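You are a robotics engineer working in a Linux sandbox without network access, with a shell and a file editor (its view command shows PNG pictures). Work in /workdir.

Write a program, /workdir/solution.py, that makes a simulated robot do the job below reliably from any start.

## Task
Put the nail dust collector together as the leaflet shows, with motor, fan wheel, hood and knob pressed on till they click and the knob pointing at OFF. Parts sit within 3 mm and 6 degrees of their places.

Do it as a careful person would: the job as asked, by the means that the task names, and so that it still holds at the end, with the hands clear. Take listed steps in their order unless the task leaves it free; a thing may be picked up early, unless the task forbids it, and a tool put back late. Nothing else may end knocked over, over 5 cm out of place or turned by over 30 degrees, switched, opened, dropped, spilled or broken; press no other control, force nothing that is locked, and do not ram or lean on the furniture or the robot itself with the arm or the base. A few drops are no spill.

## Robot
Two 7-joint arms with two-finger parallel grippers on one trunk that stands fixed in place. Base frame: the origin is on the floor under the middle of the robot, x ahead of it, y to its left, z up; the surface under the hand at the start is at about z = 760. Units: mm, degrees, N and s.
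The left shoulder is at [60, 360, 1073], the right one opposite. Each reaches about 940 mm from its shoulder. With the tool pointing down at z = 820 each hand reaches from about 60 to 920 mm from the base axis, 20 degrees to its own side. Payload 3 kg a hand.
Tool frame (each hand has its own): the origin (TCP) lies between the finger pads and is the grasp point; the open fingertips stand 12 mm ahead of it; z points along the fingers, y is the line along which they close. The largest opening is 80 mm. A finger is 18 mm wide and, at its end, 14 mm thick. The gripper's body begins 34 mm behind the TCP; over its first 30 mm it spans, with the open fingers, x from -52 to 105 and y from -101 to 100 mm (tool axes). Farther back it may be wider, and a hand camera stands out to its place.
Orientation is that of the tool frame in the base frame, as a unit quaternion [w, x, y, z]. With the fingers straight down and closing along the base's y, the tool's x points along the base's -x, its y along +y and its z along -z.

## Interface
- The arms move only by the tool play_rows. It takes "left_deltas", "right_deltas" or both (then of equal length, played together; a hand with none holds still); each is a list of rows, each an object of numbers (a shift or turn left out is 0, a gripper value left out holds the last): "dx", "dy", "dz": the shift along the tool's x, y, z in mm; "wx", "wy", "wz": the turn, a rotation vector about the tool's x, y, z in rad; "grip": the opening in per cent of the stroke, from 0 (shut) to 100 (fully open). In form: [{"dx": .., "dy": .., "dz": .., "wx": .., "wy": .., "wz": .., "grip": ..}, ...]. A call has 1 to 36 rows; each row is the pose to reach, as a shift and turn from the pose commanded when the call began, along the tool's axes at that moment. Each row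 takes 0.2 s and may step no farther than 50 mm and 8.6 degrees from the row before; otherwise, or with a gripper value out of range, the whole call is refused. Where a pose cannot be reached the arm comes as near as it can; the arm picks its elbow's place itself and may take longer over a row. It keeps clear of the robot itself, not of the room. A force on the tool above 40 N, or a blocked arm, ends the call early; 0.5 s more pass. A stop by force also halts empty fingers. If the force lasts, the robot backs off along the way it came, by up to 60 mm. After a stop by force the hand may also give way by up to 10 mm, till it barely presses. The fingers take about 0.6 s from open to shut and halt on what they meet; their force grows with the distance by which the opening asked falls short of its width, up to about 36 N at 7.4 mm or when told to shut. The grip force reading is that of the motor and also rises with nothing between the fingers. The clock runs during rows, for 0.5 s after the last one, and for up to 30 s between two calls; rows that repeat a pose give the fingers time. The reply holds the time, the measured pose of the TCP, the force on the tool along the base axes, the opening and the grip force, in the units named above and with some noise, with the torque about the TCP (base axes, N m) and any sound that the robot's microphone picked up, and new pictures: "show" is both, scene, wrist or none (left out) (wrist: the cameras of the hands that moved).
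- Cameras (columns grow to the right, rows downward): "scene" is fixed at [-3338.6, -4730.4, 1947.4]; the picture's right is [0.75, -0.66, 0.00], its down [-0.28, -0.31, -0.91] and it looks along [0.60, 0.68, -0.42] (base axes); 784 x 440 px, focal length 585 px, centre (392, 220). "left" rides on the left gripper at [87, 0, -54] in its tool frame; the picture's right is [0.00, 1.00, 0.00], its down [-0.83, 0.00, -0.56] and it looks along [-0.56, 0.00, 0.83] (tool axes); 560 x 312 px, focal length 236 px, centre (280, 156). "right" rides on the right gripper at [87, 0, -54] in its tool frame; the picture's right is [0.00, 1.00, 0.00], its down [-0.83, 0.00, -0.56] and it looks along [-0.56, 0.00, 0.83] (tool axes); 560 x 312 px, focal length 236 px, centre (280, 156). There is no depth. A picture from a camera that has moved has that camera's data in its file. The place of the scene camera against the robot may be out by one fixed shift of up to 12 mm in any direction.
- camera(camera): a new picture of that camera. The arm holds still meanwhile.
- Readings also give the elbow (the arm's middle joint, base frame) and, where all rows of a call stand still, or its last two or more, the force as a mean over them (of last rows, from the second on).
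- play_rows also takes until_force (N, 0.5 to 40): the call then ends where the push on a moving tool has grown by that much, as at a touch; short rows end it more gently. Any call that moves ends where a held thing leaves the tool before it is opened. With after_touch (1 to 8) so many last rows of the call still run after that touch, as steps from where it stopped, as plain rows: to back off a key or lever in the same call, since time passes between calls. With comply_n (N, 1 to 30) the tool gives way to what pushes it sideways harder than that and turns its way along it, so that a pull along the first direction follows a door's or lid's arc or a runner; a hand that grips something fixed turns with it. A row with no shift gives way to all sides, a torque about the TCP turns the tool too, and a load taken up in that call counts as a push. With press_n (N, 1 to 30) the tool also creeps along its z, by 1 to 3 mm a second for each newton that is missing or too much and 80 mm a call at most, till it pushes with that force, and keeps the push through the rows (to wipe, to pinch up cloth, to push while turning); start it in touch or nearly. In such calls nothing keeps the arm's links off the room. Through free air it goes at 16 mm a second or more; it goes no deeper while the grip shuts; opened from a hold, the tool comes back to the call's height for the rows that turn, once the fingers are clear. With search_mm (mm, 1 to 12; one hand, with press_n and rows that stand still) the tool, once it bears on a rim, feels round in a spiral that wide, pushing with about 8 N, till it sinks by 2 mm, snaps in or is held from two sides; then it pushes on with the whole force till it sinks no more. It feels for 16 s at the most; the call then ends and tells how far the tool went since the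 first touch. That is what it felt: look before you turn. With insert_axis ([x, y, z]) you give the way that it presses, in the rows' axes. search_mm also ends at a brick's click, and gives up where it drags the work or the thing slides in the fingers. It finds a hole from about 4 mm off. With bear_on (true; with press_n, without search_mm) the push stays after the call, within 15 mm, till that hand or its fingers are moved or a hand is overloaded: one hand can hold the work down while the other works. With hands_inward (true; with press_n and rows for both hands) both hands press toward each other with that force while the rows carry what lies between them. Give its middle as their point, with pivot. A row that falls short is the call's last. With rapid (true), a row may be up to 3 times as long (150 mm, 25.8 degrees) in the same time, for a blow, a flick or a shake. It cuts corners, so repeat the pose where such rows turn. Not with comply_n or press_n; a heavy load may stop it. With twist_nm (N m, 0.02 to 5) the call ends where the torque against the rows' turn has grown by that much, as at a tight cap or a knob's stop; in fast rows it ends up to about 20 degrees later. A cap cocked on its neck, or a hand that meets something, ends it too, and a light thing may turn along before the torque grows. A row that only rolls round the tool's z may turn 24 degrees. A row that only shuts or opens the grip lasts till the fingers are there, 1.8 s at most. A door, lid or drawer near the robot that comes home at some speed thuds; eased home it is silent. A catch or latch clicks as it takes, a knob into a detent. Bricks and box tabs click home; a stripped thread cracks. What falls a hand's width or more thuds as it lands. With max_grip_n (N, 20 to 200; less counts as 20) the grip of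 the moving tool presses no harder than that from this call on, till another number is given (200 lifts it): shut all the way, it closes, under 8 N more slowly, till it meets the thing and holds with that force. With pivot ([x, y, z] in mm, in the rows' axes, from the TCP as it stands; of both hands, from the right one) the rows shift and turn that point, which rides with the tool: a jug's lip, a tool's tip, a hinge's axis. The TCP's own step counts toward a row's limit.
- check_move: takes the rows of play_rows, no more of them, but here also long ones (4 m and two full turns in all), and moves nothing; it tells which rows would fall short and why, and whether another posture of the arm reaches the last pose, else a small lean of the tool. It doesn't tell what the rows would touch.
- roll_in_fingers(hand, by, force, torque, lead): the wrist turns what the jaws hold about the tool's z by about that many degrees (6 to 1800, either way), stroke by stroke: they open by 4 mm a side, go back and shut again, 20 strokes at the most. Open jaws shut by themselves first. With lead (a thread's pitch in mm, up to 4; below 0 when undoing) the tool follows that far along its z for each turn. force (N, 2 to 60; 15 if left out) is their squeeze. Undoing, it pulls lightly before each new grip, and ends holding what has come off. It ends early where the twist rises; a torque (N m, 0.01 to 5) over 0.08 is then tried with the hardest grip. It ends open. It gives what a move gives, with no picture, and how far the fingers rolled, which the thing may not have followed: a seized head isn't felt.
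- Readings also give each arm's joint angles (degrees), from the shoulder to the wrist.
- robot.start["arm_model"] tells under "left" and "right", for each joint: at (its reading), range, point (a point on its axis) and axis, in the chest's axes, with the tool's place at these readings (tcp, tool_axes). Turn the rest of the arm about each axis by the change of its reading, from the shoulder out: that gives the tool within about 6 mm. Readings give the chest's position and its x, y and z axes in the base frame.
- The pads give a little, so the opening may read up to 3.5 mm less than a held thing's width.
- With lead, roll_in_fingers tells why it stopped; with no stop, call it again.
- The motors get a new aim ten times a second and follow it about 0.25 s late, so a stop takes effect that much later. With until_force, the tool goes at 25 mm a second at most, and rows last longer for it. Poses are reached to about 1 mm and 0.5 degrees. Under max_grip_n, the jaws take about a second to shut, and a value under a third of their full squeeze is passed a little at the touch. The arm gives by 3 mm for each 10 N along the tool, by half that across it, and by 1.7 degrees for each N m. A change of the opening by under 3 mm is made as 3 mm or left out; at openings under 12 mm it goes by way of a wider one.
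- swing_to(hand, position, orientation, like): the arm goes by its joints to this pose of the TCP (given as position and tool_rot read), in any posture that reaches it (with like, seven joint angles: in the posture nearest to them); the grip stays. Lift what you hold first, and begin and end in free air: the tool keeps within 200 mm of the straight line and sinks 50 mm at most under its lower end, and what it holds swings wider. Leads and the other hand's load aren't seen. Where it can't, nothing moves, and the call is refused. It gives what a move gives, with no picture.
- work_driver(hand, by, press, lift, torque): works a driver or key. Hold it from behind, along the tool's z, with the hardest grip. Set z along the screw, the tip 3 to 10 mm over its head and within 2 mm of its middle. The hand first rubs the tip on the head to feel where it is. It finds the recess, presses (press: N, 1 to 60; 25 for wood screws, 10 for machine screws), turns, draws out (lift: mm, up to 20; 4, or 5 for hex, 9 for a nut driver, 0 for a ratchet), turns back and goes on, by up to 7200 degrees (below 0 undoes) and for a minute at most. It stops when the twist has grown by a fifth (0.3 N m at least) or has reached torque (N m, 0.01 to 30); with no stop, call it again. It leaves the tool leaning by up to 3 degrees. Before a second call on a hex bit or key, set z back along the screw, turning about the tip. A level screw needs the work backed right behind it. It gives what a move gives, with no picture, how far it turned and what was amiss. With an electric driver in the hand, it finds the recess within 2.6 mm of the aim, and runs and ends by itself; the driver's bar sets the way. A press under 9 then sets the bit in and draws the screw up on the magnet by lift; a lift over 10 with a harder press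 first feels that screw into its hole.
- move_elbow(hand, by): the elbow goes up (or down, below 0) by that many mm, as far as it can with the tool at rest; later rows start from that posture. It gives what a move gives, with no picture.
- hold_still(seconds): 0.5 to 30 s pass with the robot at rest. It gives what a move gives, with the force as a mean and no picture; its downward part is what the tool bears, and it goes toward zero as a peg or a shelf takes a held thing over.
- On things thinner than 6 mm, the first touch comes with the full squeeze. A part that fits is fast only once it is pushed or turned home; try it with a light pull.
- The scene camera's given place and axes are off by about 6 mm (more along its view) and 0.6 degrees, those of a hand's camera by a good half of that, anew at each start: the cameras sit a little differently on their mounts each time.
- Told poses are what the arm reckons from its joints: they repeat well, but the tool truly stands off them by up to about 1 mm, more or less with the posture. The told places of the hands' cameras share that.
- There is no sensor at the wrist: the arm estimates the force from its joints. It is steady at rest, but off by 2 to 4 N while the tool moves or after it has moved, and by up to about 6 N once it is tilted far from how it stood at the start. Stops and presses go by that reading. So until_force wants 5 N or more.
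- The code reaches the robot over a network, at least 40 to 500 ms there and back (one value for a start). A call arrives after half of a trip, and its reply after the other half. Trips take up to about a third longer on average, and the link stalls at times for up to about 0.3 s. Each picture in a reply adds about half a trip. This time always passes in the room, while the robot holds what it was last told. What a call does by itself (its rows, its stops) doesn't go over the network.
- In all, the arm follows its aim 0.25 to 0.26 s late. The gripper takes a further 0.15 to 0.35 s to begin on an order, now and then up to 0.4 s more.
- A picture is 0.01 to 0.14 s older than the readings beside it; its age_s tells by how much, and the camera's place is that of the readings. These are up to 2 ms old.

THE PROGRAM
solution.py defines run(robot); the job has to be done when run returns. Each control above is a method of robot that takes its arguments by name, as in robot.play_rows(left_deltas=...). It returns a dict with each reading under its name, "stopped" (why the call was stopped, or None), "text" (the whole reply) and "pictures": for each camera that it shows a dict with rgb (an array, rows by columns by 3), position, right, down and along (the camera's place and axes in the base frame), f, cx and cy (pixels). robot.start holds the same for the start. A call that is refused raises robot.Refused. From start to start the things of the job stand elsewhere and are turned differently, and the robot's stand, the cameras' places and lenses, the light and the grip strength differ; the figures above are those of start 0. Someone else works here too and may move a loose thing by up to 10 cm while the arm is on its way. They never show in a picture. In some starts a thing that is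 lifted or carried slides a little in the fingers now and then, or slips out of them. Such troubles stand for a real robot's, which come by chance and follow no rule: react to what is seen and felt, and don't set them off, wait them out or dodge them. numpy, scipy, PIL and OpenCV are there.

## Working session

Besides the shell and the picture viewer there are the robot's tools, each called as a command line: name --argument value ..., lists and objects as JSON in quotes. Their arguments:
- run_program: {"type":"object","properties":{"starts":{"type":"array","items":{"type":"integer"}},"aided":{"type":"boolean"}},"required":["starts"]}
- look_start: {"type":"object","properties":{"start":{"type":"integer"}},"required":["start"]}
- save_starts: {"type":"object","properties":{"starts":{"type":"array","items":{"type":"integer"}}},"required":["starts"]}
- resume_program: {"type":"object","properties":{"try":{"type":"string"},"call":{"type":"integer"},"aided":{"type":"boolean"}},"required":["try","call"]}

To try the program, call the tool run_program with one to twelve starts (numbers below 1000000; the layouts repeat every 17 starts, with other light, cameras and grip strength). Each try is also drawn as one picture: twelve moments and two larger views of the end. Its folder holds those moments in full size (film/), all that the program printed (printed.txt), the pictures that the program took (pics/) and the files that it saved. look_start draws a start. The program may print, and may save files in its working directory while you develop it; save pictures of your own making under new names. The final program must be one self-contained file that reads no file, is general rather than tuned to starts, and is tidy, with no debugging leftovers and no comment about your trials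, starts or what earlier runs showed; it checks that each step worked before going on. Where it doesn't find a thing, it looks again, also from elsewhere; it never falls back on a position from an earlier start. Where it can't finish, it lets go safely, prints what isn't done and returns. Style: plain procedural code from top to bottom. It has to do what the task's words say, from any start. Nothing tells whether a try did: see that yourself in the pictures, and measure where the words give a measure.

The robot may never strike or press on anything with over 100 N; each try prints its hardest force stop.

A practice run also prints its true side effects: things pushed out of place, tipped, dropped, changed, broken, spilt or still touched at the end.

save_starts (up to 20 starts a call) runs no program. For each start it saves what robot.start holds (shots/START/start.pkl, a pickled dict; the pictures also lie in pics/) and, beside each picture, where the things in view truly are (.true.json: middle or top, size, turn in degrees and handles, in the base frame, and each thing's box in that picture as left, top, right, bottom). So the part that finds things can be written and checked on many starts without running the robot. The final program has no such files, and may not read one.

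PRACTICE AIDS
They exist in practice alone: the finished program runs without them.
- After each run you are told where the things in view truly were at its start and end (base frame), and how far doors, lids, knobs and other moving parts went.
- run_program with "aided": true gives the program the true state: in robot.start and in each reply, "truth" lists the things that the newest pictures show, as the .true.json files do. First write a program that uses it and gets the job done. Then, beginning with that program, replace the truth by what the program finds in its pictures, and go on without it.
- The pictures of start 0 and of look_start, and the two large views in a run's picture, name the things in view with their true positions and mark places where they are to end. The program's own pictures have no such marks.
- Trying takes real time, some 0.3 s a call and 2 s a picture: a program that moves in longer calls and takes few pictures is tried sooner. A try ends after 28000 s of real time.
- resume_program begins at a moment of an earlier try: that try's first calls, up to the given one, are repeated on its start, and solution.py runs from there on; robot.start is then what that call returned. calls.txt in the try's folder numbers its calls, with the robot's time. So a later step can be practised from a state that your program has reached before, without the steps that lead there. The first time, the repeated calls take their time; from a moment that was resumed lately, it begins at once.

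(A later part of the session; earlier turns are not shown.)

```bash
cd /workdir; cat src/f_find.py
```

```text
# ---------------------------------------------------------------- finding things

def kind_of(name):
    return name.split()[0]


def place_of(name):
    return state["poses"][name][:3, 3]


def best_of(fits):
    return max(fits, key=lambda each: each[0])


def nearer_hand(place):
    return min(HANDS, key=lambda hand: np.linalg.norm(place - state["shoulder"][hand]))


def view(hand, place, height, roll=0.0, lean=0.0, ahead=0.0):
    """Takes a picture of a place from over it, or from as near to that as the hand can get."""
    work_with(hand)
    attitude = turn(y=-lean) @ turn(z=roll * SIDE[hand]) @ FINGERS_DOWN
    outward = turn(z=azimuth(hand, place))
    tool = in_free_air(hand, at_height(shift(*place) @ outward @ shift(x=ahead) @ attitude, height))
    aside = apply(inverse(outward), place - tool[:3, 3])[1]
    travel(hand, tool @ turn(z=-np.clip(aside / 2, -45, 45)))
    keep_elbow_up(hand)
    set_opening(hand, STROKE)
    return take_picture(hand)


def views(hand, place, height, rolls=(35, -65)):
    """Takes pictures of a place from several sides, beginning with the nearest."""
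    now = SIDE[hand] * wrist_roll(hand, tool_pose(hand)) - 45
    return [view(hand, place, height, roll) for roll in sorted(rolls, reverse=bool(now > np.mean(rolls)))]


def overview(hand, direction):
    """Takes a picture from high up, in a direction from the shoulder that counts toward the arm's own side."""
    return view(hand, state["shoulder"][hand] + 390 * turn(z=direction * SIDE[hand])[:3, 0], OVERVIEW_HEIGHT + 60)


def sight(name, pictures, centre, radius, least=0.45):
    """Notes where the pictures show a thing; tells whether they do."""
    others = [pose for other, pose in state["poses"].items() if other != name and kind_of(other) == kind_of(name)]
    found = [(score, pose) for score, pose in search(kind_of(name), pictures, centre, radius)
             if score > least and all(distance(pose, other) > 40 for other in others)]
    for picture in pictures:
        picture["maps"].clear()
    if found:
        state["poses"][name] = max(found, key=lambda each: each[0] - np.hypot(*(each[1][:2, 3] - centre[:2])) / 2000)[1]
    return bool(found)


def wider_views(name):
    """Yields pictures and their place: from above where a thing last was, from above the other things, then all round."""
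    places = [pose[:3, 3] for other, pose in state["poses"].items() if other != "leaflet"]
    if name in state["poses"]:
        places.sort(key=lambda place: np.linalg.norm(place - place_of(name)))
    for index, place in enumerate(places):
        if all(np.hypot(*(place - other)[:2]) > 120 for other in places[:index]):
            yield views(nearer_hand(place), place, OVERVIEW_HEIGHT, (-150, -60, 35, 110)), place
    for hand in HANDS:
        pictures = [overview(hand, direction) for direction in (-35, 5, 45)]
        yield pictures, pictures[1]["tool"][:3, 3]


def look_around(name):
    if not any(sight(name, pictures, place, 500) for pictures, place in wider_views(name)):
        raise RuntimeError(f"the {name} is nowhere to be seen")


def calibrate(hand, place):
    """Finds how this hand's camera sits and how high the desk is; gives the pictures that it took."""
    for ahead in (0, 80):
        pictures = [view(hand, place, height, roll, lean, ahead - back) for height, roll, lean, back in CALIBRATION_VIEWS]
        solution = solve_mount(pictures, place)
        if solution:
            state["mount"][hand], state["desk"] = solution
            return pictures
    raise RuntimeError(f"the {hand} camera shows too little of the desk")


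def map_desk(pictures):
    """Notes where the desk and its boards are free of everything but the parts."""
    grid = level_grid(place_of("housing"), 600, state["desk"] + BOARD, 2.0)
    gaps = clearance(grid + 4 * UP, None)
    state["map"] = {"grid": grid, "near": gaps < 70}
    for colour, under in (("ground", gaps < 10), ("bare board", clearance(grid + UP, "guard") < 10)):
        member, seen = zip(*(from_above(picture, colour_map(picture, colour), grid) for picture in pictures))
        state["map"][colour] = under | (sum(map(np.multiply, member, seen)) > 0.5 * sum(seen))


def survey():
    """Calibrates both cameras and notes roughly where everything is."""
    pictures = [overview(hand, -8) for hand in HANDS]
    for name in ("wheel", "hood"):
        if not sight(name, pictures, np.array([600.0, 0.0, state["desk"]]), 850, least=0.25):
            look_around(name)
    pictures += calibrate("right", place_of("hood")) + calibrate("left", 0.3 * place_of("hood") + 0.7 * place_of("wheel"))
    pictures = [prepare(picture) for picture in pictures]
    middle = (place_of("hood") + place_of("wheel")) / 2
    for name in ("housing", *SEATS):
        centre, radius = (place_of(name), 180) if name in state["poses"] else (middle, 550)
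        if not sight(name, pictures, centre, radius):
            look_around(name)
    pictures.append(view("left", 0.7 * place_of("guard") + 0.3 * place_of("housing"), OVERVIEW_HEIGHT, 45))
    map_desk(pictures)
    if not sight("leaflet", pictures[-1:], place_of("guard"), 300, least=0.3):
        sight("leaflet", pictures, place_of("guard"), 300, least=0.3)


def settled(kind, pictures, pose):
    """The best fit near a pose, trying several leans; a lean too slight to measure is taken as level."""
    slack = np.array(RESTING_SLACK[kind], float)
    leans = [(0, 0), (1, 0), (-1, 0), (0, 1), (0, -1)] if slack[3] > 1 else [(0, 0)]
    score, pose = best_of(match(kind, pictures, pose @ turn(*1.3 * slack[3:5] * lean), slack) for lean in leans)
    if np.radians(tilt_of(pose)) * SHAPES[kind][-1]["half"].max() < 1.5:
        level = shift(*apply(pose, 15 * UP) - 15 * UP) @ turn(z=yaw_of(pose))
        score, pose = match(kind, pictures, level, (2, 2, 2, 0.001, 0.001, 3))
    return score, pose


def plausible(name, poses):
    """From 0 to 1, how well a thing could lie at each pose: neither inside another one nor where something else stands."""
    base, grid = SHAPES[kind_of(name)][-1], state["map"]["grid"]
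    core = apply_each(poses, np.array([*itertools.product((-0.5, 0, 0.5), (-0.5, 0, 0.5), (0.7,))]) * [*base["half"], base["high"]])
    gaps = np.minimum(clearance(core, name), core[..., 2] - state["desk"])
    ground = sample(state["map"]["ground"].astype(np.float32), (core - grid[0, 0])[..., :2] / 2.0)
    return ramp(gaps.min(1), -5, -1) * ramp(ground.mean(1), 0.05, 0.3)


def tumbled(name, pictures, centre):
    """Scored poses of a part that may lie anyhow: random poses, set where its colour shows, climb toward a full match."""
    kind, chance = kind_of(name), np.random.default_rng(0)
    main = PAINT[kind][0]
    middle = shift(z=(main["low"] + main["high"]) / 2)
    masked, places = [dict(picture, free=picture["free"].copy()) for picture in pictures], [centre[None]]
    for picture in masked:
        for other in state["poses"].keys() & SEATS.keys() - {name}:
            for shape in SHAPES[kind_of(other)]:
                cover(picture, picture["free"], apply(state["poses"][other], shape["rings"].reshape(-1, 3)), 4)
        pixels = np.argwhere(colour_map(picture, main["colour"]) * picture["free"] > 0.6)[:, ::-1]
        if len(pixels):
            places.append(onto_plane(picture, chance.choice(pixels, 9000), state["desk"] + chance.uniform(10, 100, (9000, 1))))
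    places = np.concatenate(places)
    places = chance.choice(places[np.hypot(*(places - centre).T[:2]) < 300], 1500)

    def varied(poses, spread, swing):
        steps = np.tile(np.eye(4), (10 * len(poses), 1, 1))
        steps[:, :3, :3] = Rotation.from_rotvec(chance.normal(0, swing, (len(steps), 3)), degrees=True).as_matrix()
        steps[:, :3, 3] = chance.normal(0, spread, (len(steps), 3))
        steps[::10] = np.eye(4)
        return np.repeat(poses @ middle, 10, 0) @ steps @ inverse(middle)

    def gains(poses, strictness):
        shown, coloured = np.sum([painted_area(kind, picture, poses) for picture in masked], 0)
        return (coloured - strictness * shown) * plausible(name, poses)

    poses = np.array([shift(*place) @ inverse(middle) for place in places])
    poses = varied(poses, np.r_[main["half"], 15] / 2, 120 if kind in ROLLERS else (25, 25, 120))
    scores = np.concatenate([gains(batch, 0.1) for batch in np.split(poses, 15)])
    for spread, count in zip(np.geomspace(8, 0.7, 30), np.geomspace(150, 12, 30).astype(int)):
        options = varied(poses[spread_out(poses @ middle, scores, count)], spread, 2 * spread)
        scores = gains(options, 0.35).reshape(-1, 10)
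        poses, scores = options[10 * np.arange(len(scores)) + scores.argmax(1)], scores.max(1)
    flips = [turn(), turn(x=180)] if kind in ROLLERS else [turn()]
    return [match(kind, pictures, pose @ middle @ flip @ inverse(middle), (6, 6, 6, 8, 8, 8)) for pose in poses for flip in flips]


def spread_out(poses, scores, count):
    """The indices of the best poses, with no more than half of them at one place."""
    best = np.argsort(-scores)[:1000]
    crowd = np.tril(np.linalg.norm(poses[best, None, :3, 3] - poses[best, :3, 3], axis=-1) < 30).sum(1)
    return best[crowd <= count / 2][:count]


def track_housing(pictures):
    """Notes the housing's pose, where it was or elsewhere; tells whether the pictures show it."""
    before = state["poses"]["housing"]
    pose, edges = fit_pose(state["shapes"]["housing"], pictures, before, (5, 5, 0.3, 0.001, 0.001, 3))
    if edges.max() < (0.35 if distance(pose, before) < 1.5 else 0.5):
        return sight("housing", pictures, before[:3, 3], 260)
    state["poses"]["housing"] = pose
    return True


def measure_housing(hand):
    for _ in range(3):
        before = place_of("housing")
        if not track_housing(views(hand, before, 230)):
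            look_around("housing")
        elif np.linalg.norm(place_of("housing") - before) < 45:
            return


def ranked(name, fits):
    return sorted(((score * plausible(name, pose[None])[0], pose) for score, pose in fits), key=lambda each: -each[0])


def look_closely(hand, name, guess, anyhow):
    """Scored poses at which close views of a place show a part, the best first."""
    kind, place = kind_of(name), guess[:3, 3]
    pictures = views(hand, place, TRAVEL_HEIGHT if stands_free(guess) else 190)
    if not stands_free(guess) and distance(guess, state["poses"]["housing"]) < 150 and not track_housing(pictures):
        measure_housing(hand)
    pictures = [with_housing(picture) for picture in pictures]
    upright = ranked(name, search(kind, pictures, place, 240))
    fits = ranked(name, [settled(kind, pictures, pose) for _, pose in [(0, guess), *upright[:1]]])
    if anyhow or fits[0][0] < 0.5:
        pictures += [with_housing(picture) for picture in views(hand, place, 190, (110, -160))]
        fits += ranked(name, tumbled(name, pictures, place))[:3]
        fits = ranked(name, [settled(kind, pictures, pose) for _, pose in fits])
    return fits


def measure(hand, name):
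    """Measures a part's pose from close by; where it is gone, follows the leads in ever wider views."""
    leads, tried, wider = [(1.0, state["poses"][name])], [], wider_views(name)
    while len(tried) < 10:
        leads = [(score, pose) for score, pose in leads
                 if score > 0.2 and all(np.hypot(*(pose - other)[:2, 3]) > 30 for other in tried)]
        if not leads:
            pictures, place = next(wider, (None, None))
            if not pictures:
                break
            pictures = [with_housing(picture) for picture in pictures]
            leads = ranked(name, search(kind_of(name), pictures, place, 400) + tumbled(name, pictures, place))
            continue
        guess = best_of(leads)[1]
        fits = look_closely(nearer_hand(guess[:3, 3]) if tried else hand, name, guess, state["fallen"])
        score, pose = fits[0]
        if score > 0.4 and np.hypot(*(pose - guess)[:2, 3]) < 45:
            state["poses"][name], state["fallen"] = pose, False
            return
        leads += fits
        tried.append(guess)
    raise RuntimeError(f"the {name} is nowhere to be seen")
```

```bash
cd /workdir; cat src/g_plan.py
```

```text
# ---------------------------------------------------------------- choosing grips

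def clearance(points, but):
    """How far points stay from the things on the desk, all but one."""
    gaps = np.full(points.shape[:-1], 99.0)
    for name, pose in state["poses"].items():
        if name == but:
            continue
        local = apply(inverse(pose), points)
        for shape in state["shapes"][kind_of(name)]:
            near = ((np.abs(local[..., 0] - shape["at"][0]) < shape["half"][0] + 70)
                    & (np.abs(local[..., 1] - shape["at"][1]) < shape["half"][1] + 70))
            at = local[near]
            gap = np.max([footprint_distance(at[:, :2] - shape["at"], shape["half"], shape["radius"]),
                          at[:, 2] - shape["high"], shape["low"] - at[:, 2]], 0)
            if name == "housing" and shape["high"] <= WELL[2]:
                gap = np.maximum(gap, -footprint_distance(at, WELL[:2], 0))
            gaps[near] = np.minimum(gaps[near], gap)
    return gaps


def lowest_point(name, pose):
    return min(apply(pose, shape["rings"])[..., 2].min() for shape in SHAPES[kind_of(name)])


def reach_costs(hand, tools, allowance=0.0):
    """How awkward each tool pose is for the arm; infinite where it can't get there."""
    reach, roll = stretch(hand, tools), np.abs(wrist_roll(hand, tools))
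    costs = (3 * ramp(reach, MAX_STRETCH - 25, MAX_STRETCH) + 2 * ramp(reach, MIN_STRETCH + 50, MIN_STRETCH)
             + 4 * ramp(wrist_bend(hand, tools), 22, 8) + (roll / 130) ** 4)
    beyond = np.max([reach - MAX_STRETCH + 4, MIN_STRETCH - reach, roll - MAX_ROLL], 0)
    return np.where(beyond > allowance, np.inf, costs)


def pose_costs(hand, tools, opening, name, allowance=0.0):
    """Adds to the cost of reaching how near fingers, hand and wrist come to other things, and to poses that were blocked."""
    costs = reach_costs(hand, tools, allowance)
    able = tools[np.isfinite(costs)]
    finger = np.concatenate(FINGER_BLOCKS) + [0, opening / 2, 0]
    fingers = apply_each(able, np.concatenate([finger * [x, y, 1] for x in (1, -1) for y in (1, -1)]))
    body, wrist = apply_each(able, HAND_BODY), wrist_place(hand, able)
    bulge = wrist + 85 * unit(np.cross(UP, wrist - state["shoulder"][hand]))
    arm = np.stack([wrist, bulge, *(able[:, :3, 3] - back * able[:, :3, 2] for back in (150, 200, 250))], 1)
    finger_gap = np.minimum(clearance(fingers, name), fingers[..., 2] - state["desk"]).min(1)
    desk_gap = (np.minimum(body[..., 2].min(1), arm[..., 2].min(1) - 70) - state["desk"] - BOARD) / 2.5
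    body_gap = np.min([clearance(body, name).min(1), clearance(arm, name).min(1) - 50, desk_gap], 0)
    blocked = sum((np.abs(able - tool) < [0.15, 0.15, 0.15, 5]).all((1, 2)) for tool in state["blocked"])
    costs[np.isfinite(costs)] += (np.maximum(1.5 - finger_gap, 0) ** 2 + 3 * blocked
                                  + np.maximum(10 - body_gap, 0) / 5 + np.maximum(4 - body_gap, 0) ** 2)
    return costs


def grip_choices(style):
    """Tool poses on a part in its own frame, and what each costs for leaning, being shallow or being off its middle."""
    grips, costs = [], []
    for spin, lean, offset, up, tip in itertools.product(*(style[key] for key in ("spins", "leans", "offsets", "raises", "tips"))):
        clear = np.abs(np.sin(np.radians([lean, tip]))) @ [9, min(style["open"] / 2, 16) + 12]
        grips.append(shift(*style["at"]) @ turn(z=spin) @ shift(offset, 0, up + clear)
                     @ turn(y=lean) @ turn(x=tip) @ shift(z=TIP) @ FINGERS_DOWN)
        costs.append((lean / 10) ** 2 + (offset / 20) ** 2 + up / 5 + (tip / 4) ** 2)
    return np.array(grips), np.array(costs)


def seat_poses(name, gap=0.0):
    """The poses in which a part is in its place, or that far over it."""
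    yaws = range(0, 360, SYMMETRY[kind_of(name)] or 15)
    return np.array([state["poses"]["housing"] @ shift(*SEATS[name] + gap * UP) @ turn(z=yaw) for yaw in yaws])


def free_spots(name, margin):
    """Poses at which a part could be laid down with room around it; one that can roll stays on a board."""
    kind, base, known = kind_of(name), SHAPES[kind_of(name)][-1], state["map"]
    free = known["bare board" if kind in ROLLERS else "ground"] & known["near"] & (clearance(known["grid"] + 4 * UP, name) > 2)
    spots = []
    for yaw in range(0, SYMMETRY[kind] or 360, 15):
        footprint = footprint_distance(apply(turn(z=-yaw), level_grid((0, 0), 100, 0.0, 2.0)), base["half"], base["radius"]) < margin
        share = cv2.filter2D(free.astype(np.float32), -1, footprint / footprint.sum())
        spots += [shift(*place) @ turn(z=yaw) for place in known["grid"][::7, ::7][share[::7, ::7] > 0.99]]
    return np.reshape(spots, (-1, 4, 4))


def plan_move(name):
    """The cheapest way to get a part to its seat, straight or by way of a free spot for a new grip.

    Gives its cost and the first move: hand, grip, the grip's style, and the spot or None.
    """
    style = GRIPS[kind_of(name)]
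    grips, grip_costs = grip_choices(style)
    taking = {hand: pose_costs(hand, state["poses"][name] @ grips, style["open"], name) + grip_costs
              + 0.5 * (hand != state["working"]) for hand in HANDS}
    seating = {hand: pose_costs(hand, seat_poses(name, style["gap"])[:, None] @ grips, style["release"], name).min(0)
               + grip_costs / 2 for hand in HANDS}
    onward = {hand: seating[hand] + grip_costs + REGRIP_COST for hand in HANDS}
    endings = [(hand, None, seating[hand]) for hand in HANDS]
    if min((taking[hand] + seating[hand]).min() for hand in HANDS) > np.min([*taking.values()]) + np.min([*onward.values()]):
        def cheapest_at_spots(costs):
            few = {hand: np.argsort(costs[hand])[:60] for hand in HANDS}
            return np.min([reach_costs(hand, spots[:, None] @ grips[few[hand]]) + costs[hand][few[hand]] for hand in HANDS], (0, 2))

        spots = free_spots(name, 8)
        crowding = 2 * ramp(clearance(spots[:, :3, 3] + 50 * UP, name), 70, 20)
        for spot in spots[np.argsort(cheapest_at_spots(taking) + cheapest_at_spots(onward) + crowding)[:200:4]]:
            there = {hand: pose_costs(hand, spot @ grips, style["open"], name) for hand in HANDS}
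            rest = np.min([there[hand] + onward[hand] for hand in HANDS])
            endings += [(hand, spot, there[hand] + rest) for hand in HANDS]
    hand, spot, ending = min(endings, key=lambda each: (taking[each[0]] + each[2]).min())
    costs = taking[hand] + ending
    return {"cost": costs.min(), "hand": hand, "grip": grips[costs.argmin()], "style": style, "spot": spot}


def righting_plans(name):
    """Ways to take a toppled round part by its sides or its ends and to lay it down as nearly upright as the hand allows."""
    diameter, thickness = ROLLERS[name]
    middle, spots = shift(z=thickness / 2), free_spots(name, 16)
    spots = spots[np.argsort(-clearance(spots[:, :3, 3] + 15 * UP, name), kind="stable")[:240:7]]
    ends = [spot @ turn(y=tilt) @ inverse(middle) for spot, tilt in itertools.product(spots, (0, 15, 30, 42, 90, 105, 130))]
    ends = np.array([shift(z=state["desk"] + BOARD - lowest_point(name, end)) @ end for end in ends])
    end_costs = np.interp(tilt_of(ends), (0, 30, 42, 90, 130), (1, 1.3, 1.8, 3.5, 5)) * REGRIP_COST
    pose = state["poses"][name]
    rolled = inverse(pose) @ shift(*pose[:3, 3]) @ turn(z=bearing(pose[:3, 2])) @ turn(y=tilt_of(pose))
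    ends = ends @ inverse(rolled)
    holds = [(diameter, [turn(z=spin) for spin in range(0, 360, 15)], -6.5), (thickness, [turn(x=90), turn(x=-90)], 4.5)]
    for (width, frames, tips), hand in itertools.product(holds, HANDS):
        style = {"open": width + 9, "width": width, "release": width + 9}
        grips = np.array([rolled @ middle @ frame @ turn(y=lean) @ shift(z=tips + TIP) @ FINGERS_DOWN
                          for frame, lean in itertools.product(frames, range(0, 360, 6))])
        tools = pose @ grips
        taking = pose_costs(hand, tools, style["open"], name) + (tilt_of(tools @ FINGERS_DOWN) / 28) ** 3 + 20 * tools[:, 2, 1] ** 2
        for index in np.argsort(taking)[:40]:
            tools = ends @ grips[index]
            costs = taking[index] + pose_costs(hand, tools, style["open"], name) + (tilt_of(tools @ FINGERS_DOWN) / 28) ** 3 + end_costs
            yield {"cost": costs.min(), "hand": hand, "grip": grips[index], "style": style, "spot": ends[costs.argmin()]}


def order_filters():
    """Gives each filter the pocket that suits it, and tells their order: the one with the harder pocket first."""
    names = ["filter 1", "filter 2"]
    options = []
    for poses in itertools.permutations([state["poses"][name] for name in names]):
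        state["poses"].update(zip(names, poses))
        options.append((-sum(min(plan_move(name)["cost"], 40) for name in names), poses))
    state["poses"].update(zip(names, best_of(options)[1]))
    hand = nearer_hand(place_of(names[0]))
    return sorted(names, key=lambda name: -np.linalg.norm(seat_poses(name)[0, :3, 3] - state["shoulder"][hand]))
```

```bash
cd /workdir; cat src/h_task.py; cat dev/hooks.py dev/mk.sh dev/lg.sh dev/sub.py
```

```text
# ---------------------------------------------------------------- handling the parts

def part_pose(hand):
    return tool_pose(hand) @ state["held"]["pose"]


def tool_for(pose):
    """The tool pose that puts the held part there."""
    return pose @ inverse(state["held"]["pose"])


def still_held(hand):
    """Tells whether a part is in the fingers; if it has left them, notes where to look for it."""
    held = state["held"]
    if held and abs(reading(hand, "width") - held["style"]["width"]) > min(held["style"]["width"] / 2, 8):
        state["poses"][held["name"]] = part_pose(hand)
        state.update(held=None, fallen=True)
        set_opening(hand, held["style"]["open"])
    return bool(state["held"])


def let_go(hand):
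    held = state["held"]
    state["poses"][held["name"]] = part_pose(hand)
    state["held"] = None
    set_opening(hand, max(held["style"]["release"], reading(hand, "width") + 3.2))
    move(hand, shift(z=22) @ tool_pose(hand), step=8)
    rise(hand)


def pick_up(name, plan):
    """Takes a part as planned, after a last look that it is still there; tells whether it is in the hand."""
    hand, style, pose = plan["hand"], plan["style"], state["poses"][name]
    tool = pose @ plan["grip"]
    hover = shift(*26 * unit(UP - tool[2, 1] * tool[:3, 1])) @ tool
    work_with(hand)
    set_opening(hand, max(style["open"], 50 * stands_free(pose)))
    if travel(hand, hover):
        picture = with_housing(take_picture(hand))
        seen, edges = fit_pose(SHAPES[kind_of(name)], [picture], pose, (3, 3, 0.01, 0.001, 0.001, 3), shift(*pose[:3, 3]))
        if stands_free(pose) and (edges[0] < 0.35 or distance(seen, pose) > 3):
            return False
        set_opening(hand, style["open"])
        move(hand, tool, step=4, until_force=7)
    if distance(tool_pose(hand), tool) > 2.5:
        state["blocked"].append(tool)
        rise(hand)
        return False
    set_opening(hand, 0)
    miss = apply(inverse(tool_pose(hand)) @ tool, TIP * UP) - TIP * UP
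    state["held"] = {"name": name, "style": style, "pose": shift(miss[0], 0, miss[2]) @ inverse(plan["grip"])}
    still_held(hand)
    move(hand, shift(z=26) @ tool, step=10)
    return still_held(hand)


def held_pose(kind, picture, before):
    """Where the picture shows the held part, which may have slid down, swung, or lined up with the pads."""
    tool = picture["tool"]
    pads, askew = tool @ shift(z=TIP - 4), np.degrees(np.arcsin(before[1, 2]))
    loose = abs(askew) > 2
    fits = []
    for slide, swing, evened in itertools.product((0, 4, 8, 12), (0, 8, -8, 18, -18), (0, 0.5, 1) if loose else (0,)):
        guess = shift(z=-slide) @ nudged(tool @ before, (0, 0, 0, -evened * askew, swing, 0), pads)
        slack = (0.4, 1.5 if loose else 0.3, 2, 2 if loose else 0.05, 4 if swing else 0.15, 1 if SYMMETRY[kind] else 0.01)
        pose, edges = fit_pose(SHAPES[kind], [picture], guess, slack, pads)
        fits.append((edges[0] - 0.006 * slide - 0.15 * bool(swing), pose))
    return inverse(tool) @ best_of(fits)[1]


def look_at_held(hand):
    """Takes a picture and notes how the part sits in the fingers; gives the picture with the part masked."""
    held, picture = state["held"], take_picture(hand)
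    held["pose"] = held_pose(kind_of(held["name"]), picture, held["pose"])
    return without_held(picture)


def carry_over(hand, goals, lift):
    """Brings the held part over the handiest of these poses; gives that one, or None if it didn't get there."""
    name = state["held"]["name"]
    costs = pose_costs(hand, tool_for(goals), state["held"]["style"]["release"], name, allowance=5)
    costs += [0.5 * (angle_between(goal, part_pose(hand)) > 8) for goal in goals]
    goal = goals[costs.argmin()]
    if not np.isfinite(costs.min()):
        return None
    hang = max(tool_for(pose)[2, 3] - lowest_point(name, pose) for pose in (goal, part_pose(hand)))
    height = max(shape["high"] for shape in state["shapes"]["housing"]) + 14 + hang
    arrived = travel(hand, shift(z=lift) @ tool_for(goal), max(height, 115))
    return goal if still_held(hand) and arrived else None


def set_down(hand, spot):
    """Lays the held part down there, or where the hand is if it can't get there."""
    name = state["held"]["name"]
    if carry_over(hand, spot[None], 28) is not None:
        look_at_held(hand)
        move(hand, shift(z=14) @ tool_for(spot), step=8)
    if still_held(hand):
        way = state["desk"] - 2 - lowest_point(name, part_pose(hand))
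        move(hand, shift(z=way) @ tool_pose(hand), step=2, until_force=6)
    if still_held(hand):
        let_go(hand)


def line_up(hand, name):
    """Holds the part over its seat as one picture shows both; gives the pose to lower it to, or None."""
    gap, looked_past = state["held"]["style"]["gap"], False
    for _ in range(6):
        goal = carry_over(hand, seat_poses(name, gap), LINE_UP_HEIGHT - SEATS[name][2] - gap)
        if goal is None:
            return None
        before = state["poses"]["housing"]
        if track_housing([look_at_held(hand)]) or looked_past:
            goal = state["poses"]["housing"] @ inverse(before) @ goal
            if np.hypot(*(goal - part_pose(hand))[:2, 3]) < 1.5 and angle_between(goal, part_pose(hand)) < 2:
                return goal
        else:
            move(hand, in_free_air(hand, shift(*before[:3, :3] @ [0, 70, 20]) @ tool_pose(hand)))
            looked_past = still_held(hand) and track_housing([without_held(take_picture(hand))])
            if not looked_past:
                return None
    return None


def push(hand):
    """Presses down step by step, giving way sideways, till it clicks or the full force is reached; then eases off."""
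    start, idle, commanded = tool_pose(hand), reading(hand, "wrist_force"), np.zeros(3)
    for _ in range(20):
        load = reading(hand, "wrist_force") - idle
        missing = PRESS_FORCE - np.linalg.norm(load)
        if state["clicked"] or missing < 1.5:
            break
        step = np.r_[np.clip(0.15 * load[:2], -1, 1), -np.clip(missing / 3.5, 0.7, 3)]
        commanded += step
        if nudge(hand, step)["stopped"]:
            return
    nudge(hand, (tool_pose(hand) - start)[:3, 3] - commanded)


def lower_into_seat(hand, name, goal, feel):
    """Lowers the held part till it bears; tells whether it went all the way in."""
    tool, gap = tool_for(goal), state["held"]["style"]["gap"]
    entry = shift(z=place_of("housing")[2] + ENTRY_HEIGHT[name] + 4 - goal[2, 3]) @ tool
    if move(hand, entry, step=5, until_force=7):
        touch_up(hand, entry)
        move(hand, shift(z=0 if gap else -2) @ tool, step=2, until_force=6)
    if not still_held(hand) or (tool_pose(hand) - entry)[2, 3] > 8:
        return False
    if feel and (tool_pose(hand) - tool)[2, 3] > 3:
        play(hand, [{"dz": 0.0}] * 4, press_n=10, search_mm=3, insert_axis=(-tool[2, :3]).tolist())
    if name in ("motor", "wheel", "knob"):
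        push(hand)
    return still_held(hand) and (state["clicked"] or (tool_pose(hand) - tool)[2, 3] < 3)


def move_part(name):
    """Picks a part up and puts it in its seat, or lays it down for a better grip."""
    plan = plan_move(name)
    if name in ROLLERS and plan["cost"] > REGRIP_COST:
        plan = min([plan, *righting_plans(name)], key=lambda each: each["cost"])
    if plan["cost"] > 200:
        raise RuntimeError(f"no grip gets the {name} to its place")
    hand = plan["hand"]
    if not pick_up(name, plan):
        return
    for attempt in range(4 if plan["spot"] is None else 0):
        goal = line_up(hand, name)
        if goal is not None and lower_into_seat(hand, name, goal, feel=attempt > 0):
            let_go(hand)
            state["poses"][name] = shift(z=-plan["style"]["gap"]) @ goal
        if goal is None or not still_held(hand):
            break
    if still_held(hand):
        set_down(hand, state["poses"][name] if plan["spot"] is None else plan["spot"])
        if plan["spot"] is None:
            measure_housing(hand)


def press_home(name):
    """Presses on a part's middle with shut fingertips till it clicks."""
    grips, grip_costs = grip_choices(PLAIN_GRIP | {"at": (0, 0, PRESS_HEIGHT[name]), "open": 0})
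    tools = shift(z=place_of(name)[2] - seat_poses(name)[0, 2, 3]) @ seat_poses(name)[0] @ grips
    costs = {hand: pose_costs(hand, tools, 0, name) + grip_costs + 3 * (hand != state["working"]) for hand in HANDS}
    hand = min(HANDS, key=lambda each: costs[each].min())
    tool = tools[costs[hand].argmin()]
    work_with(hand)
    set_opening(hand, 0)
    if travel(hand, shift(z=14) @ tool):
        move(hand, shift(z=-3) @ tool, step=2, until_force=6)
        push(hand)
    rise(hand)


def is_seated(name):
    """Tells whether a part sits in its place; one that clicks may still stand proud of it."""
    pose = state["poses"][name]
    seat = min(seat_poses(name), key=lambda each: angle_between(each, pose))
    proud = ENTRY_HEIGHT[name] - SEATS[name][2] - 1 if name in PRESS_HEIGHT else 2.8
    askew = angle_between(pose, seat) if SYMMETRY[kind_of(name)] else tilt_of(pose)
    return np.hypot(*(pose - seat)[:2, 3]) < 2.8 and abs(pose[2, 3] - seat[2, 3]) < proud and askew < 5


def note_fitted(name):
    """From now on the part counts as a piece of the housing."""
    del state["poses"][name]
    x, y, z = SEATS[name]
    for shape in SHAPES[kind_of(name)]:
        if shape["high"] + z > WELL[2]:
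            piece = block("any", shape["half"], shape["radius"], max(shape["low"] + z, BODY["high"]), shape["high"] + z,
                          at=shape["at"] + (x, y), kind="screen")
            state["shapes"]["housing"] = [piece] + state["shapes"]["housing"]


def looking_hand(name):
    """The hand that has just handled a part, or else the one that will take it."""
    if not stands_free(state["poses"][name]):
        return state["working"]
    plan = plan_move(name)
    return plan["hand"] if np.isfinite(plan["cost"]) else nearer_hand(place_of(name))


def install(name):
    """Looks and acts in turn till a part has clicked home or, if it has no catch, is seen in its place."""
    state.update(clicked=False, blocked=[])
    presses = 0
    for _ in range(14):
        measure(looking_hand(name), name)
        if is_seated(name) and name not in PRESS_HEIGHT:
            return
        if not is_seated(name) or presses == 2:
            move_part(name)
            presses = 0
        if is_seated(name) and name in PRESS_HEIGHT and not state["clicked"]:
            press_home(name)
            presses += 1
        if state["clicked"]:
            return
    raise RuntimeError(f"the {name} won't go into its place")


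def run(robot):
    chest, chest_axes = np.array(robot.start["chest position"]), np.array(robot.start["chest axes"])
    state.update(robot=robot, readings=dict(robot.start), desk=NOMINAL_DESK, mount={}, balance={}, poses={},
                 shapes=dict(SHAPES), held=None, clicked=False, fallen=False, blocked=[], working="right",
                 shoulder={hand: chest + robot.start["arm_model"][hand]["point"][0] @ chest_axes for hand in HANDS})
    to_do = list(SEATS)
    try:
        survey()
        while to_do:
            if to_do[:2] == ["filter 1", "filter 2"]:
                to_do[:2] = order_filters()
            install(to_do[0])
            note_fitted(to_do[0])
            print(f"Fitted the {to_do.pop(0)}.")
    except (RuntimeError, robot.Refused) as trouble:
        print(f"Stopped: {trouble}. Not fitted: {', '.join(to_do)}.")
        if still_held(state["working"]):
            set_down(state["working"], state["poses"][state["held"]["name"]])
    park(state["working"])


# ======== development hooks
import pickle, json, time, functools, traceback
np.set_printoptions(suppress=True, precision=2, linewidth=220)
_LOG = open('log.txt', 'w'); _N = [0, 0]; _TR = {}; _DEPTH = [0]
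_NM = {'housing': ('dust collector h', (21.5, 0, 38)), 'motor': ('fan motor', (0, 0, 17)), 'wheel': ('fan wheel', (0, 0, 10.5)), 'guard': ('fan guard', (0, 0, 7.5)), 'filter': ('filter', (0, 0, 11)), 'hood': ('grille', (0, 0, 17.5)), 'knob': ('speed', (0, 0, 8.2)), 'leaflet': ('dust collector l', (-210, 0, 132.5))}
def _show(P): return np.r_[P[:3, 3], lean_of(P if P[2, 2] > 0 else P @ FINGERS_DOWN), yaw_of(P if P[2, 2] > 0 else P @ FINGERS_DOWN)].round(1).tolist()
def _fmt(x):
    if isinstance(x, np.ndarray): return str(_show(x)) if x.shape == (4, 4) else (str(x.round(2).tolist()) if x.size < 10 else f'<{x.shape}>')
    if isinstance(x, dict): return f"pic{x['n']}" if 'n' in x and 'rgb' in x else '{' + ', '.join(f'{k}:{_fmt(v)}' for k, v in x.items() if k != 'style') + '}' if len(x) < 8 and 'rings' not in x else '{..}'
    if isinstance(x, (list, tuple)): return '(' + ', '.join(map(_fmt, x)) + ')' if len(x) < 8 else f'<{len(x)}>'
    if isinstance(x, float): return '%.2f' % x
    return str(x)
def _log(*a): print('  ' * _DEPTH[0] + ' '.join(_fmt(x) for x in a), file=_LOG, flush=True)
def _err(name, pose):
    kind = kind_of(name); c = apply(pose, _NM[kind][1]); ts = [t for t in _TR.get('all', []) if t['name'].startswith(_NM[kind][0])]
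    if not ts: return None
    t = min(ts, key=lambda t: np.linalg.norm(c - t['centre'])); per = SYMMETRY[kind] or 1e-3
    return np.r_[c - t['centre'], (yaw_of(pose) - t['yaw'] + per / 2) % per - per / 2].round(1)
class _Robot:
    def __init__(self, robot): self.r = robot; self.start = robot.start; self.Refused = robot.Refused
    def __getattr__(self, what):
        def call(**kw):
            _N[0] += 1
            r = getattr(self.r, what)(**kw)
            if r.get('truth'):
                names = {t['name'] for t in r['truth']}
                _TR['all'] = [t for t in _TR.get('all', []) if t['name'] not in names] + r['truth']
            if what != 'camera':
                h = kw.get('hand') or ('left' if 'left_deltas' in kw else 'right'); rows = kw.get(h + '_deltas', [])
                _log(f"#{_N[0]} t={r['clock']} {what[:5]} {h[0]} n={len(rows)}", *(f'{k}={v}' for k, v in kw.items() if 'deltas' not in k), 'p', r[h + '_position'], 'F', r[h + '_wrist_force'], 'w', r[h + '_width'],
                     *(['HEARD', r.get('heard'), r['text'].split('heard')[1][:40].replace('\n', '|')] if 'heard' in r['text'] else []), *(['STOP', r['stopped']] if r['stopped'] else []),
                     *[l for l in r['text'].split('\n') if ('short' in l or 'slid' in l or 'sank' in l) and 'stopped' not in l])
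            return r
        return call
def _wrap(name, after=None):
    f = globals()[name]
    def g(*a, **k):
        _log('>', name, *a, *(f'{x}={_fmt(y)}' for x, y in k.items())); _DEPTH[0] += 1; t = time.process_time()
        try: r = f(*a, **k)
        finally: _DEPTH[0] -= 1
        _log('<', name, r, *(after(r, *a) if after else ()), '%.1fs' % (time.process_time() - t)); return r
    globals()[name] = g
_take = take_picture
def _state(): return {k: v for k, v in state.items() if k not in ('robot', 'readings')}
def take_picture(hand):
    p = _take(hand); _N[1] += 1; p['n'] = _N[1]
    q = {k: p[k] for k in ('hand', 'told', 'told_f', 'centre', 'tool', 'opening', 'n')}; q['rgb'] = p['rgb'].astype(np.uint8); q['state'] = _state(); q['truth'] = _TR.get('all')
    pickle.dump(q, open('p%03d.pkl' % _N[1], 'wb')); _log(f'#{_N[0]} pic{_N[1]}', hand, p['tool'], 'q', reading(hand, 'joint angles').round()); return p
_fit = fit_pose; _QUIET = [0]
def fit_pose(blocks, pictures, guess, slack, axes=None):
    r = _fit(blocks, pictures, guess, slack, axes)
    if not _QUIET[0]: _log('fit', pictures, 'moved', np.r_[r[0][:3, 3] - guess[:3, 3], rotation_vector(r[0] @ inverse(guess))].round(1), r[1])
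    return r
_match = match
def match(*a, **k):
    _QUIET[0] += 1
    try: return _match(*a, **k)
    finally: _QUIET[0] -= 1
def _pose_note(name): return (state['poses'][name], 'ERR', _err(name, state['poses'][name])) if name in state['poses'] else ()
_held_pose = held_pose
def held_pose(*a, **k):
    _QUIET[0] += 1
    try: r = _held_pose(*a, **k)
    finally: _QUIET[0] -= 1
    _log('held moved', np.r_[r[:3, 3] - a[2][:3, 3], rotation_vector(r @ inverse(a[2]))].round(1)); return r
def _held_note(hand): return ('ERR', _err(state['held']['name'], part_pose(hand))) if state['held'] else ()
_AFTER = {'sight': lambda r, n, *a: _pose_note(n), 'measure': lambda r, h, n: _pose_note(n), 'look_at_held': lambda r, h: _held_note(h),
          'calibrate': lambda r, h, *a: (state['mount'].get(h), state['desk']), 'line_up': lambda r, h, *a: _pose_note('housing'),
          'lower_into_seat': lambda r, h, *a: (inverse(state['poses']['housing']) @ part_pose(h),) if state['held'] else ()}
for _n in ('sight look_around calibrate measure settled free_spots plan_move pick_up look_at_held set_down line_up push lower_into_seat press_home is_seated let_go move_part look_closely track_housing measure_housing order_filters').split():
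    if _n in globals(): _wrap(_n, _AFTER.get(_n))
_install = install; _DONE = []
def install(name):
    if '_SAVED' in globals() and name in _SAVED['done']:
        state['poses'][name] = np.eye(4); _DONE.append(name); return
    pickle.dump({'state': _state(), 'call': _N[0], 'done': list(_DONE)}, open('before_%s.pk' % name.replace(' ', ''), 'wb'))
    _log('=====', name, 'after call', _N[0]); _install(name); _DONE.append(name)
    if globals().get('_STOP_AFTER') == name: raise RuntimeError('dev stop')
_order = order_filters
def order_filters():
    if '_SAVED' in globals() and any(n.startswith('filter') for n in _SAVED['done']):
        return sorted(['filter 1', 'filter 2'], key=lambda n: n not in _SAVED['done'])
    return _order()
_survey = survey
def survey():
    if '_SAVED' not in globals(): return _survey()
    state.update({k: v for k, v in _SAVED['state'].items() if k != 'shapes'}); _N[0] = _SAVED['call']
    state['readings'].update(state['robot'].hold_still(seconds=0.5))
_run = run
def run(robot):
    try: _run(_Robot(robot))
    except Exception: _log(traceback.format_exc()); print(traceback.format_exc()[-600:])
    print('calls', _N, 'cpu %.0f' % time.process_time())
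#!/bin/sh
# mk.sh [saved state file]: builds solution.py with the development hooks
cd /workdir; cat src/*.py > solution.py
if [ -n "$1" ]; then python3 -c "
import sys,pickle
d=pickle.load(open('$1','rb')); d['state'].pop('shapes',None); print('import pickle; _SAVED = pickle.loads(%r)'%pickle.dumps(d)); print('resume at call',d['call'],file=sys.stderr)" >> solution.py; fi
cat dev/hooks.py >> solution.py; python3 -m py_compile solution.py
#!/bin/sh
# lg.sh run [from-pattern] [lines]: the log without plain moves
grep -v '^ *>' runs/$1/log.txt | sed 's/stopped in row \([0-9]*\).*the force on the tool changed.*/UF\1/; s/0,/,/g; s/0)/)/g; s/ 0\.[0-9]s$//' | awk '/play_/ && !/STOP|HEARD|short|slid/ {next} /settled/ {next} {print}' | awk '{l[NR]=$0} END{for(i=1;i<=NR;i++){ if(l[i] ~ /^      fit/ && l[i-1] ~ /^      fit/) continue; print l[i]}}' | sed -n "/${2:-.}/,\$p" | cut -c1-190 | head -${3:-400}
def sub(f,a,b):
    f='/workdir/src/'+[x for x in __import__('os').listdir('/workdir/src') if x.startswith(f)][0] if len(f)==1 else f
    s=open(f).read(); assert s.count(a)==1,(f,a,s.count(a)); open(f,'w').write(s.replace(a,b))
def cut(f,a,b,new):
    f='/workdir/src/'+[x for x in __import__('os').listdir('/workdir/src') if x.startswith(f)][0] if len(f)==1 else f
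    s=open(f).read(); assert s.count(a)==1,(f,a,s.count(a)); i=s.index(a); j=s.index(b,i+1) if b else len(s); open(f,'w').write(s[:i]+new+s[j:])
```

```bash
cd /workdir; sed -n 68,152p src/d_fit.py; cat dev/t25.py dev/off.py; ls runs
```

```text
    return edges


def edge_offsets(picture, colour, pixels, normals, reach):
    """How far along each normal the thing's colour really ends; NaN where no edge shows."""
    steps = np.arange(-reach - 2.5, reach + 2.6, 0.5)
    lines = (pixels[:, None, None] + steps[:, None, None] * normals[:, None, None]
             + np.array([-1.0, 0.0, 1.0])[:, None] * (normals[:, ::-1] * [1, -1])[:, None, None])
    rgb = sample(picture["smooth"], lines).mean(2)
    contrast = np.linalg.norm(rgb[:, 6:-2] - rgb[:, 2:-6], axis=2)
    before, middle, after = contrast[:, :-2], contrast[:, 1:-1], contrast[:, 2:]
    leaving = 0.2
    if colour != "any":
        member = sample(colour_map(picture, colour), lines).mean(2)
        leaving = np.clip(member[:, 1:-9] - member[:, 9:-1], 0, 1)
    usable = sample(picture["usable"], lines[:, 5:-5, 1], cv2.INTER_NEAREST)
    score = ((middle >= before) & (middle >= after)) * np.sqrt(middle) * leaving * usable
    index = np.arange(len(pixels)), np.argmax(score * np.exp(-(steps[5:-5] / reach) ** 2), 1)
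    fine = (after - before)[index] / (4 * middle - 2 * before - 2 * after + 1e-6)[index]
    return np.where(score[index] > 0.6, steps[5:-5][index[1]] + 0.5 * fine, np.nan)


def nudged(pose, step, axes):
    """The pose shifted and turned by six small values, along and about the axes of another frame."""
    return axes @ shift(*step[:3]) @ turn(*step[3:]) @ inverse(axes) @ pose


def fit_pose(blocks, pictures, guess, slack, axes=None):
    """Pulls a shape onto the edges in the pictures. Slack says how far off the guess may be along each of the axes.

    Gives the pose and, for each picture, the share of its edges that were found in place.
    """
    axes = guess if axes is None else axes
    step = np.zeros(6)
    nearest = min(distance(picture["camera"], guess) / picture["f"] for picture in pictures)
    for reach in np.geomspace(np.clip(max(slack[:3]) / nearest, 4, 14), 2, 6):
        pose = nudged(guess, step, axes)
        variants = [nudged(guess, step + 0.01 * way, axes) for way in np.eye(6)]
        slopes, offsets, owners = [np.zeros((0, 6))], [np.zeros(0)], []
        for index, picture in enumerate(pictures):
            for colour, points, pixels, normals in expected_edges(picture, blocks, pose):
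                offsets.append(edge_offsets(picture, colour, pixels, normals, reach))
                slopes.append(np.array([((project(picture, apply(variant, points)) - pixels) * normals).sum(1)
                                        for variant in variants]).T / 0.01)
                owners += [index] * len(points)
        slopes, offsets = np.concatenate(slopes), np.nan_to_num(np.concatenate(offsets), nan=1e4)
        change = np.zeros(6)
        for scale in np.geomspace(reach / 2, reach / 6, 5):
            weighted = slopes.T / (1 + ((offsets - slopes @ change) / scale) ** 2) ** 1.5
            change = np.linalg.solve(weighted @ slopes + np.diag(1 / np.square(slack)),
                                     weighted @ offsets - step / np.square(slack))
        step += change
    in_place = np.bincount(owners, np.abs(offsets - slopes @ change) < 0.9, len(pictures))
    return nudged(guess, step, axes), in_place / np.maximum(np.bincount(owners, minlength=len(pictures)), 15)


def colour_map(picture, colour):
    """How much each pixel looks like one of the colours that tell the things apart."""
    if colour not in picture["maps"]:
        red, green, blue = np.moveaxis(np.log(picture["smooth"] + 15), 2, 0)
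        light = np.log(picture["smooth"].mean(2) + 15)
        grey = ramp(np.hypot(red - green, blue - green), 0.24, 0.13)
        recipes = {
            "darker": lambda: -light / 0.4,
            "lighter": lambda: light / 0.3,
            "bluer": lambda: (blue - red) / 0.4,
            "orange": lambda: ramp(red - blue, 0.3, 1.0) * ramp(green - blue, 0.1, 0.35),
            "brass": lambda: ramp(green - blue, 0.04, 0.2) * ramp(red - blue, -0.1, 0.1),
            "not brass": lambda: 1 - colour_map(picture, "brass"),
            "red": lambda: cv2.dilate(ramp(red - green, 0.05, 0.2), np.ones((5, 5))),
            "pink": lambda: ramp(red - green, 0.04, 0.15) * ramp(red - green, 0.55, 0.4) * ramp(blue - green, -0.2, -0.08),
            "blue": lambda: ramp(blue - red, 0.25, 0.5) * ramp(blue - green, 0.06, 0.14),
            "deep blue": lambda: ramp(blue - red, 0.55, 0.9) * ramp(blue - green, 0.15, 0.3),
            "amber": lambda: ramp(red - blue, 0.25, 0.55) * ramp(green - blue, 0.05, 0.2),
            "board": lambda: ramp(blue - red, 0.1, 0.2) * ramp(light, 4.4, 4.7),
            "black": lambda: ramp(light, 4.9, 4.5) * ramp(np.abs(blue - green), 0.35, 0.2) * ramp(red - green, 0.3, 0.1),
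            "paper": lambda: ramp(blue - green, 0.06, 0.0) * grey * ramp(light, 5.3, 5.0),
            "shaded paper": lambda: 0.6 * np.maximum(colour_map(picture, "paper"), colour_map(picture, "black")),
            "steel": lambda: grey * ramp(light, 4.4, 4.7),
            "white": lambda: grey * ramp(light, 4.8, 5.15),
            "plain": lambda: ramp(cv2.medianBlur(np.hypot(*np.gradient(light)), 3), 0.03, 0.012),
            "cream": lambda: ramp(red - blue, 0.05, 0.13) * ramp(red - green, 0.2, 0.12) * ramp(light, 4.4, 4.7),
            "speckled": lambda: picture["speckle"] * cv2.blur(grey * ramp(light, 4.3, 4.7), (5, 5)),
            "ground": lambda: np.maximum(colour_map(picture, "board"), colour_map(picture, "speckled")),
            "bare board": lambda: colour_map(picture, "board") * ramp(blue - red, 0.2, 0.3),
exec(open('/workdir/dev/t10.py').read().split("if __name")[0])
import re
def make_map(run):
    S=pickle.load(open(f'runs/{run}/p016.pkl','rb'))['state']; P=[load(run,n) for n in range(1,16)]; state.update(S); state['poses'].pop('leaflet',0); map_desk([prepare(p) for p in P])
def tell(p): return 'cost %.1f %s grip %s spot %s'%(p['cost'],p['hand'],show(p['grip']@FINGERS_DOWN),p['spot'] is not None and show(p['spot']))
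if __name__=='__main__':
  for m in re.findall(r'pic(\d+) (\w+) .* q \[(.*)\]',open('runs/019_start13/log.txt').read())[14:44:3]:
    p=load('019_start13',int(m[0])); print(round(float(wrist_bend(m[1],p['tool']))),m[2].split(',')[5],end=' | ')
  make_map('019_start12'); load('019_start12',30); t=time.time(); print('\n',tell(plan_move('guard')),time.time()-t)
  for run,name,ns in (('019_start8','motor',(24,25,26,27)),('019_start8','motor',(28,29)),('017_start7','motor',(19,20)),('017_start7','motor',(19,20,21,22)),('019_start16','filter 2',(39,40))):
    make_map(run); P=[load(run,n) for n in ns]; state['held']=None; track_housing(P); P=[with_housing(p) for p in P]; t=time.time()
    F=ranked(name,tumbled(name,P,P[0]['tool'][:3,3]))[:3]; F=ranked(name,[settled(kind_of(name),P,f[1]) for f in F])
    print(run,'%.1fs'%(time.time()-t),*['\n   %.2f %s %s'%(s,show(q),err(kind_of(name),q,P[0]['truth'])) for s,q in F])
    if name=='motor':
        state['poses'][name]=F[0][1]; t=time.time(); p=min(righting_plans(name),key=lambda e:e['cost']); print('  ',tell(p),p['style'],show(F[0][1]@p['grip']@FINGERS_DOWN),show(p['spot']@p['grip']@FINGERS_DOWN),'%.1fs'%(time.time()-t)); print('  ',tell(plan_move(name)))
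import glob,pickle,json,sys,time,os
for _f in sorted(glob.glob('/workdir/src/*.py')): exec(compile(open(_f).read(),_f,'exec'))
np.set_printoptions(suppress=True,precision=2,linewidth=200)
def reset(desk=760.):
    state.clear(); state.update(desk=desk,mount={},balance={},held=None,poses={},boards={},blocked=[],fallen=False,shapes=dict(SHAPES),working='left',shoulder={h:np.array([60,360.*SIDE[h],1073]) for h in HANDS})
def load(f,n=None):
    if n is not None: f=f'/workdir/runs/{f}/p{n:03d}.pkl'
    p=pickle.load(open(f,'rb')); p['rgb']=p['rgb'].astype(np.float32)
    if 'state' in p:
        state.update(p['state']); k=len(state['shapes']['housing'])-5; state['shapes']=dict(SHAPES,housing=[b for b in state['shapes']['housing'] if b['high']>77]+SHAPES['housing'])
        if isinstance(state['held'],tuple): state['held']=dict(name=state['held'][0],pose=state['held'][1])
    return prepare(p)
def lean_and_yaw(P): return lean_of(P),yaw_of(P)
def show(P): return np.r_[P[:3,3],lean_of(P),yaw_of(P)].round(1)
exec(open('/workdir/dev/ov.py').read())
reset()
002_start1
003_start12
004_start6
005_start6
006_start17
007_start6
008_start18
008_start19
008_start20
008_start21
008_start22
008_start27
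008_start29
011_start6
012_start6
013_start6
014_start6
015_start0
016_start12
016_start13
016_start3
016_start5
017_start1
017_start10
017_start11
017_start12
017_start13
017_start16
017_start2
017_start3
017_start4
017_start5
017_start7
017_start8
018_start10
018_start11
018_start12
018_start13
018_start14
018_start15
018_start16
018_start5
018_start6
018_start7
018_start8
018_start9
019_start10
019_start11
019_start12
019_start13
019_start16
019_start5
019_start7
019_start8
```

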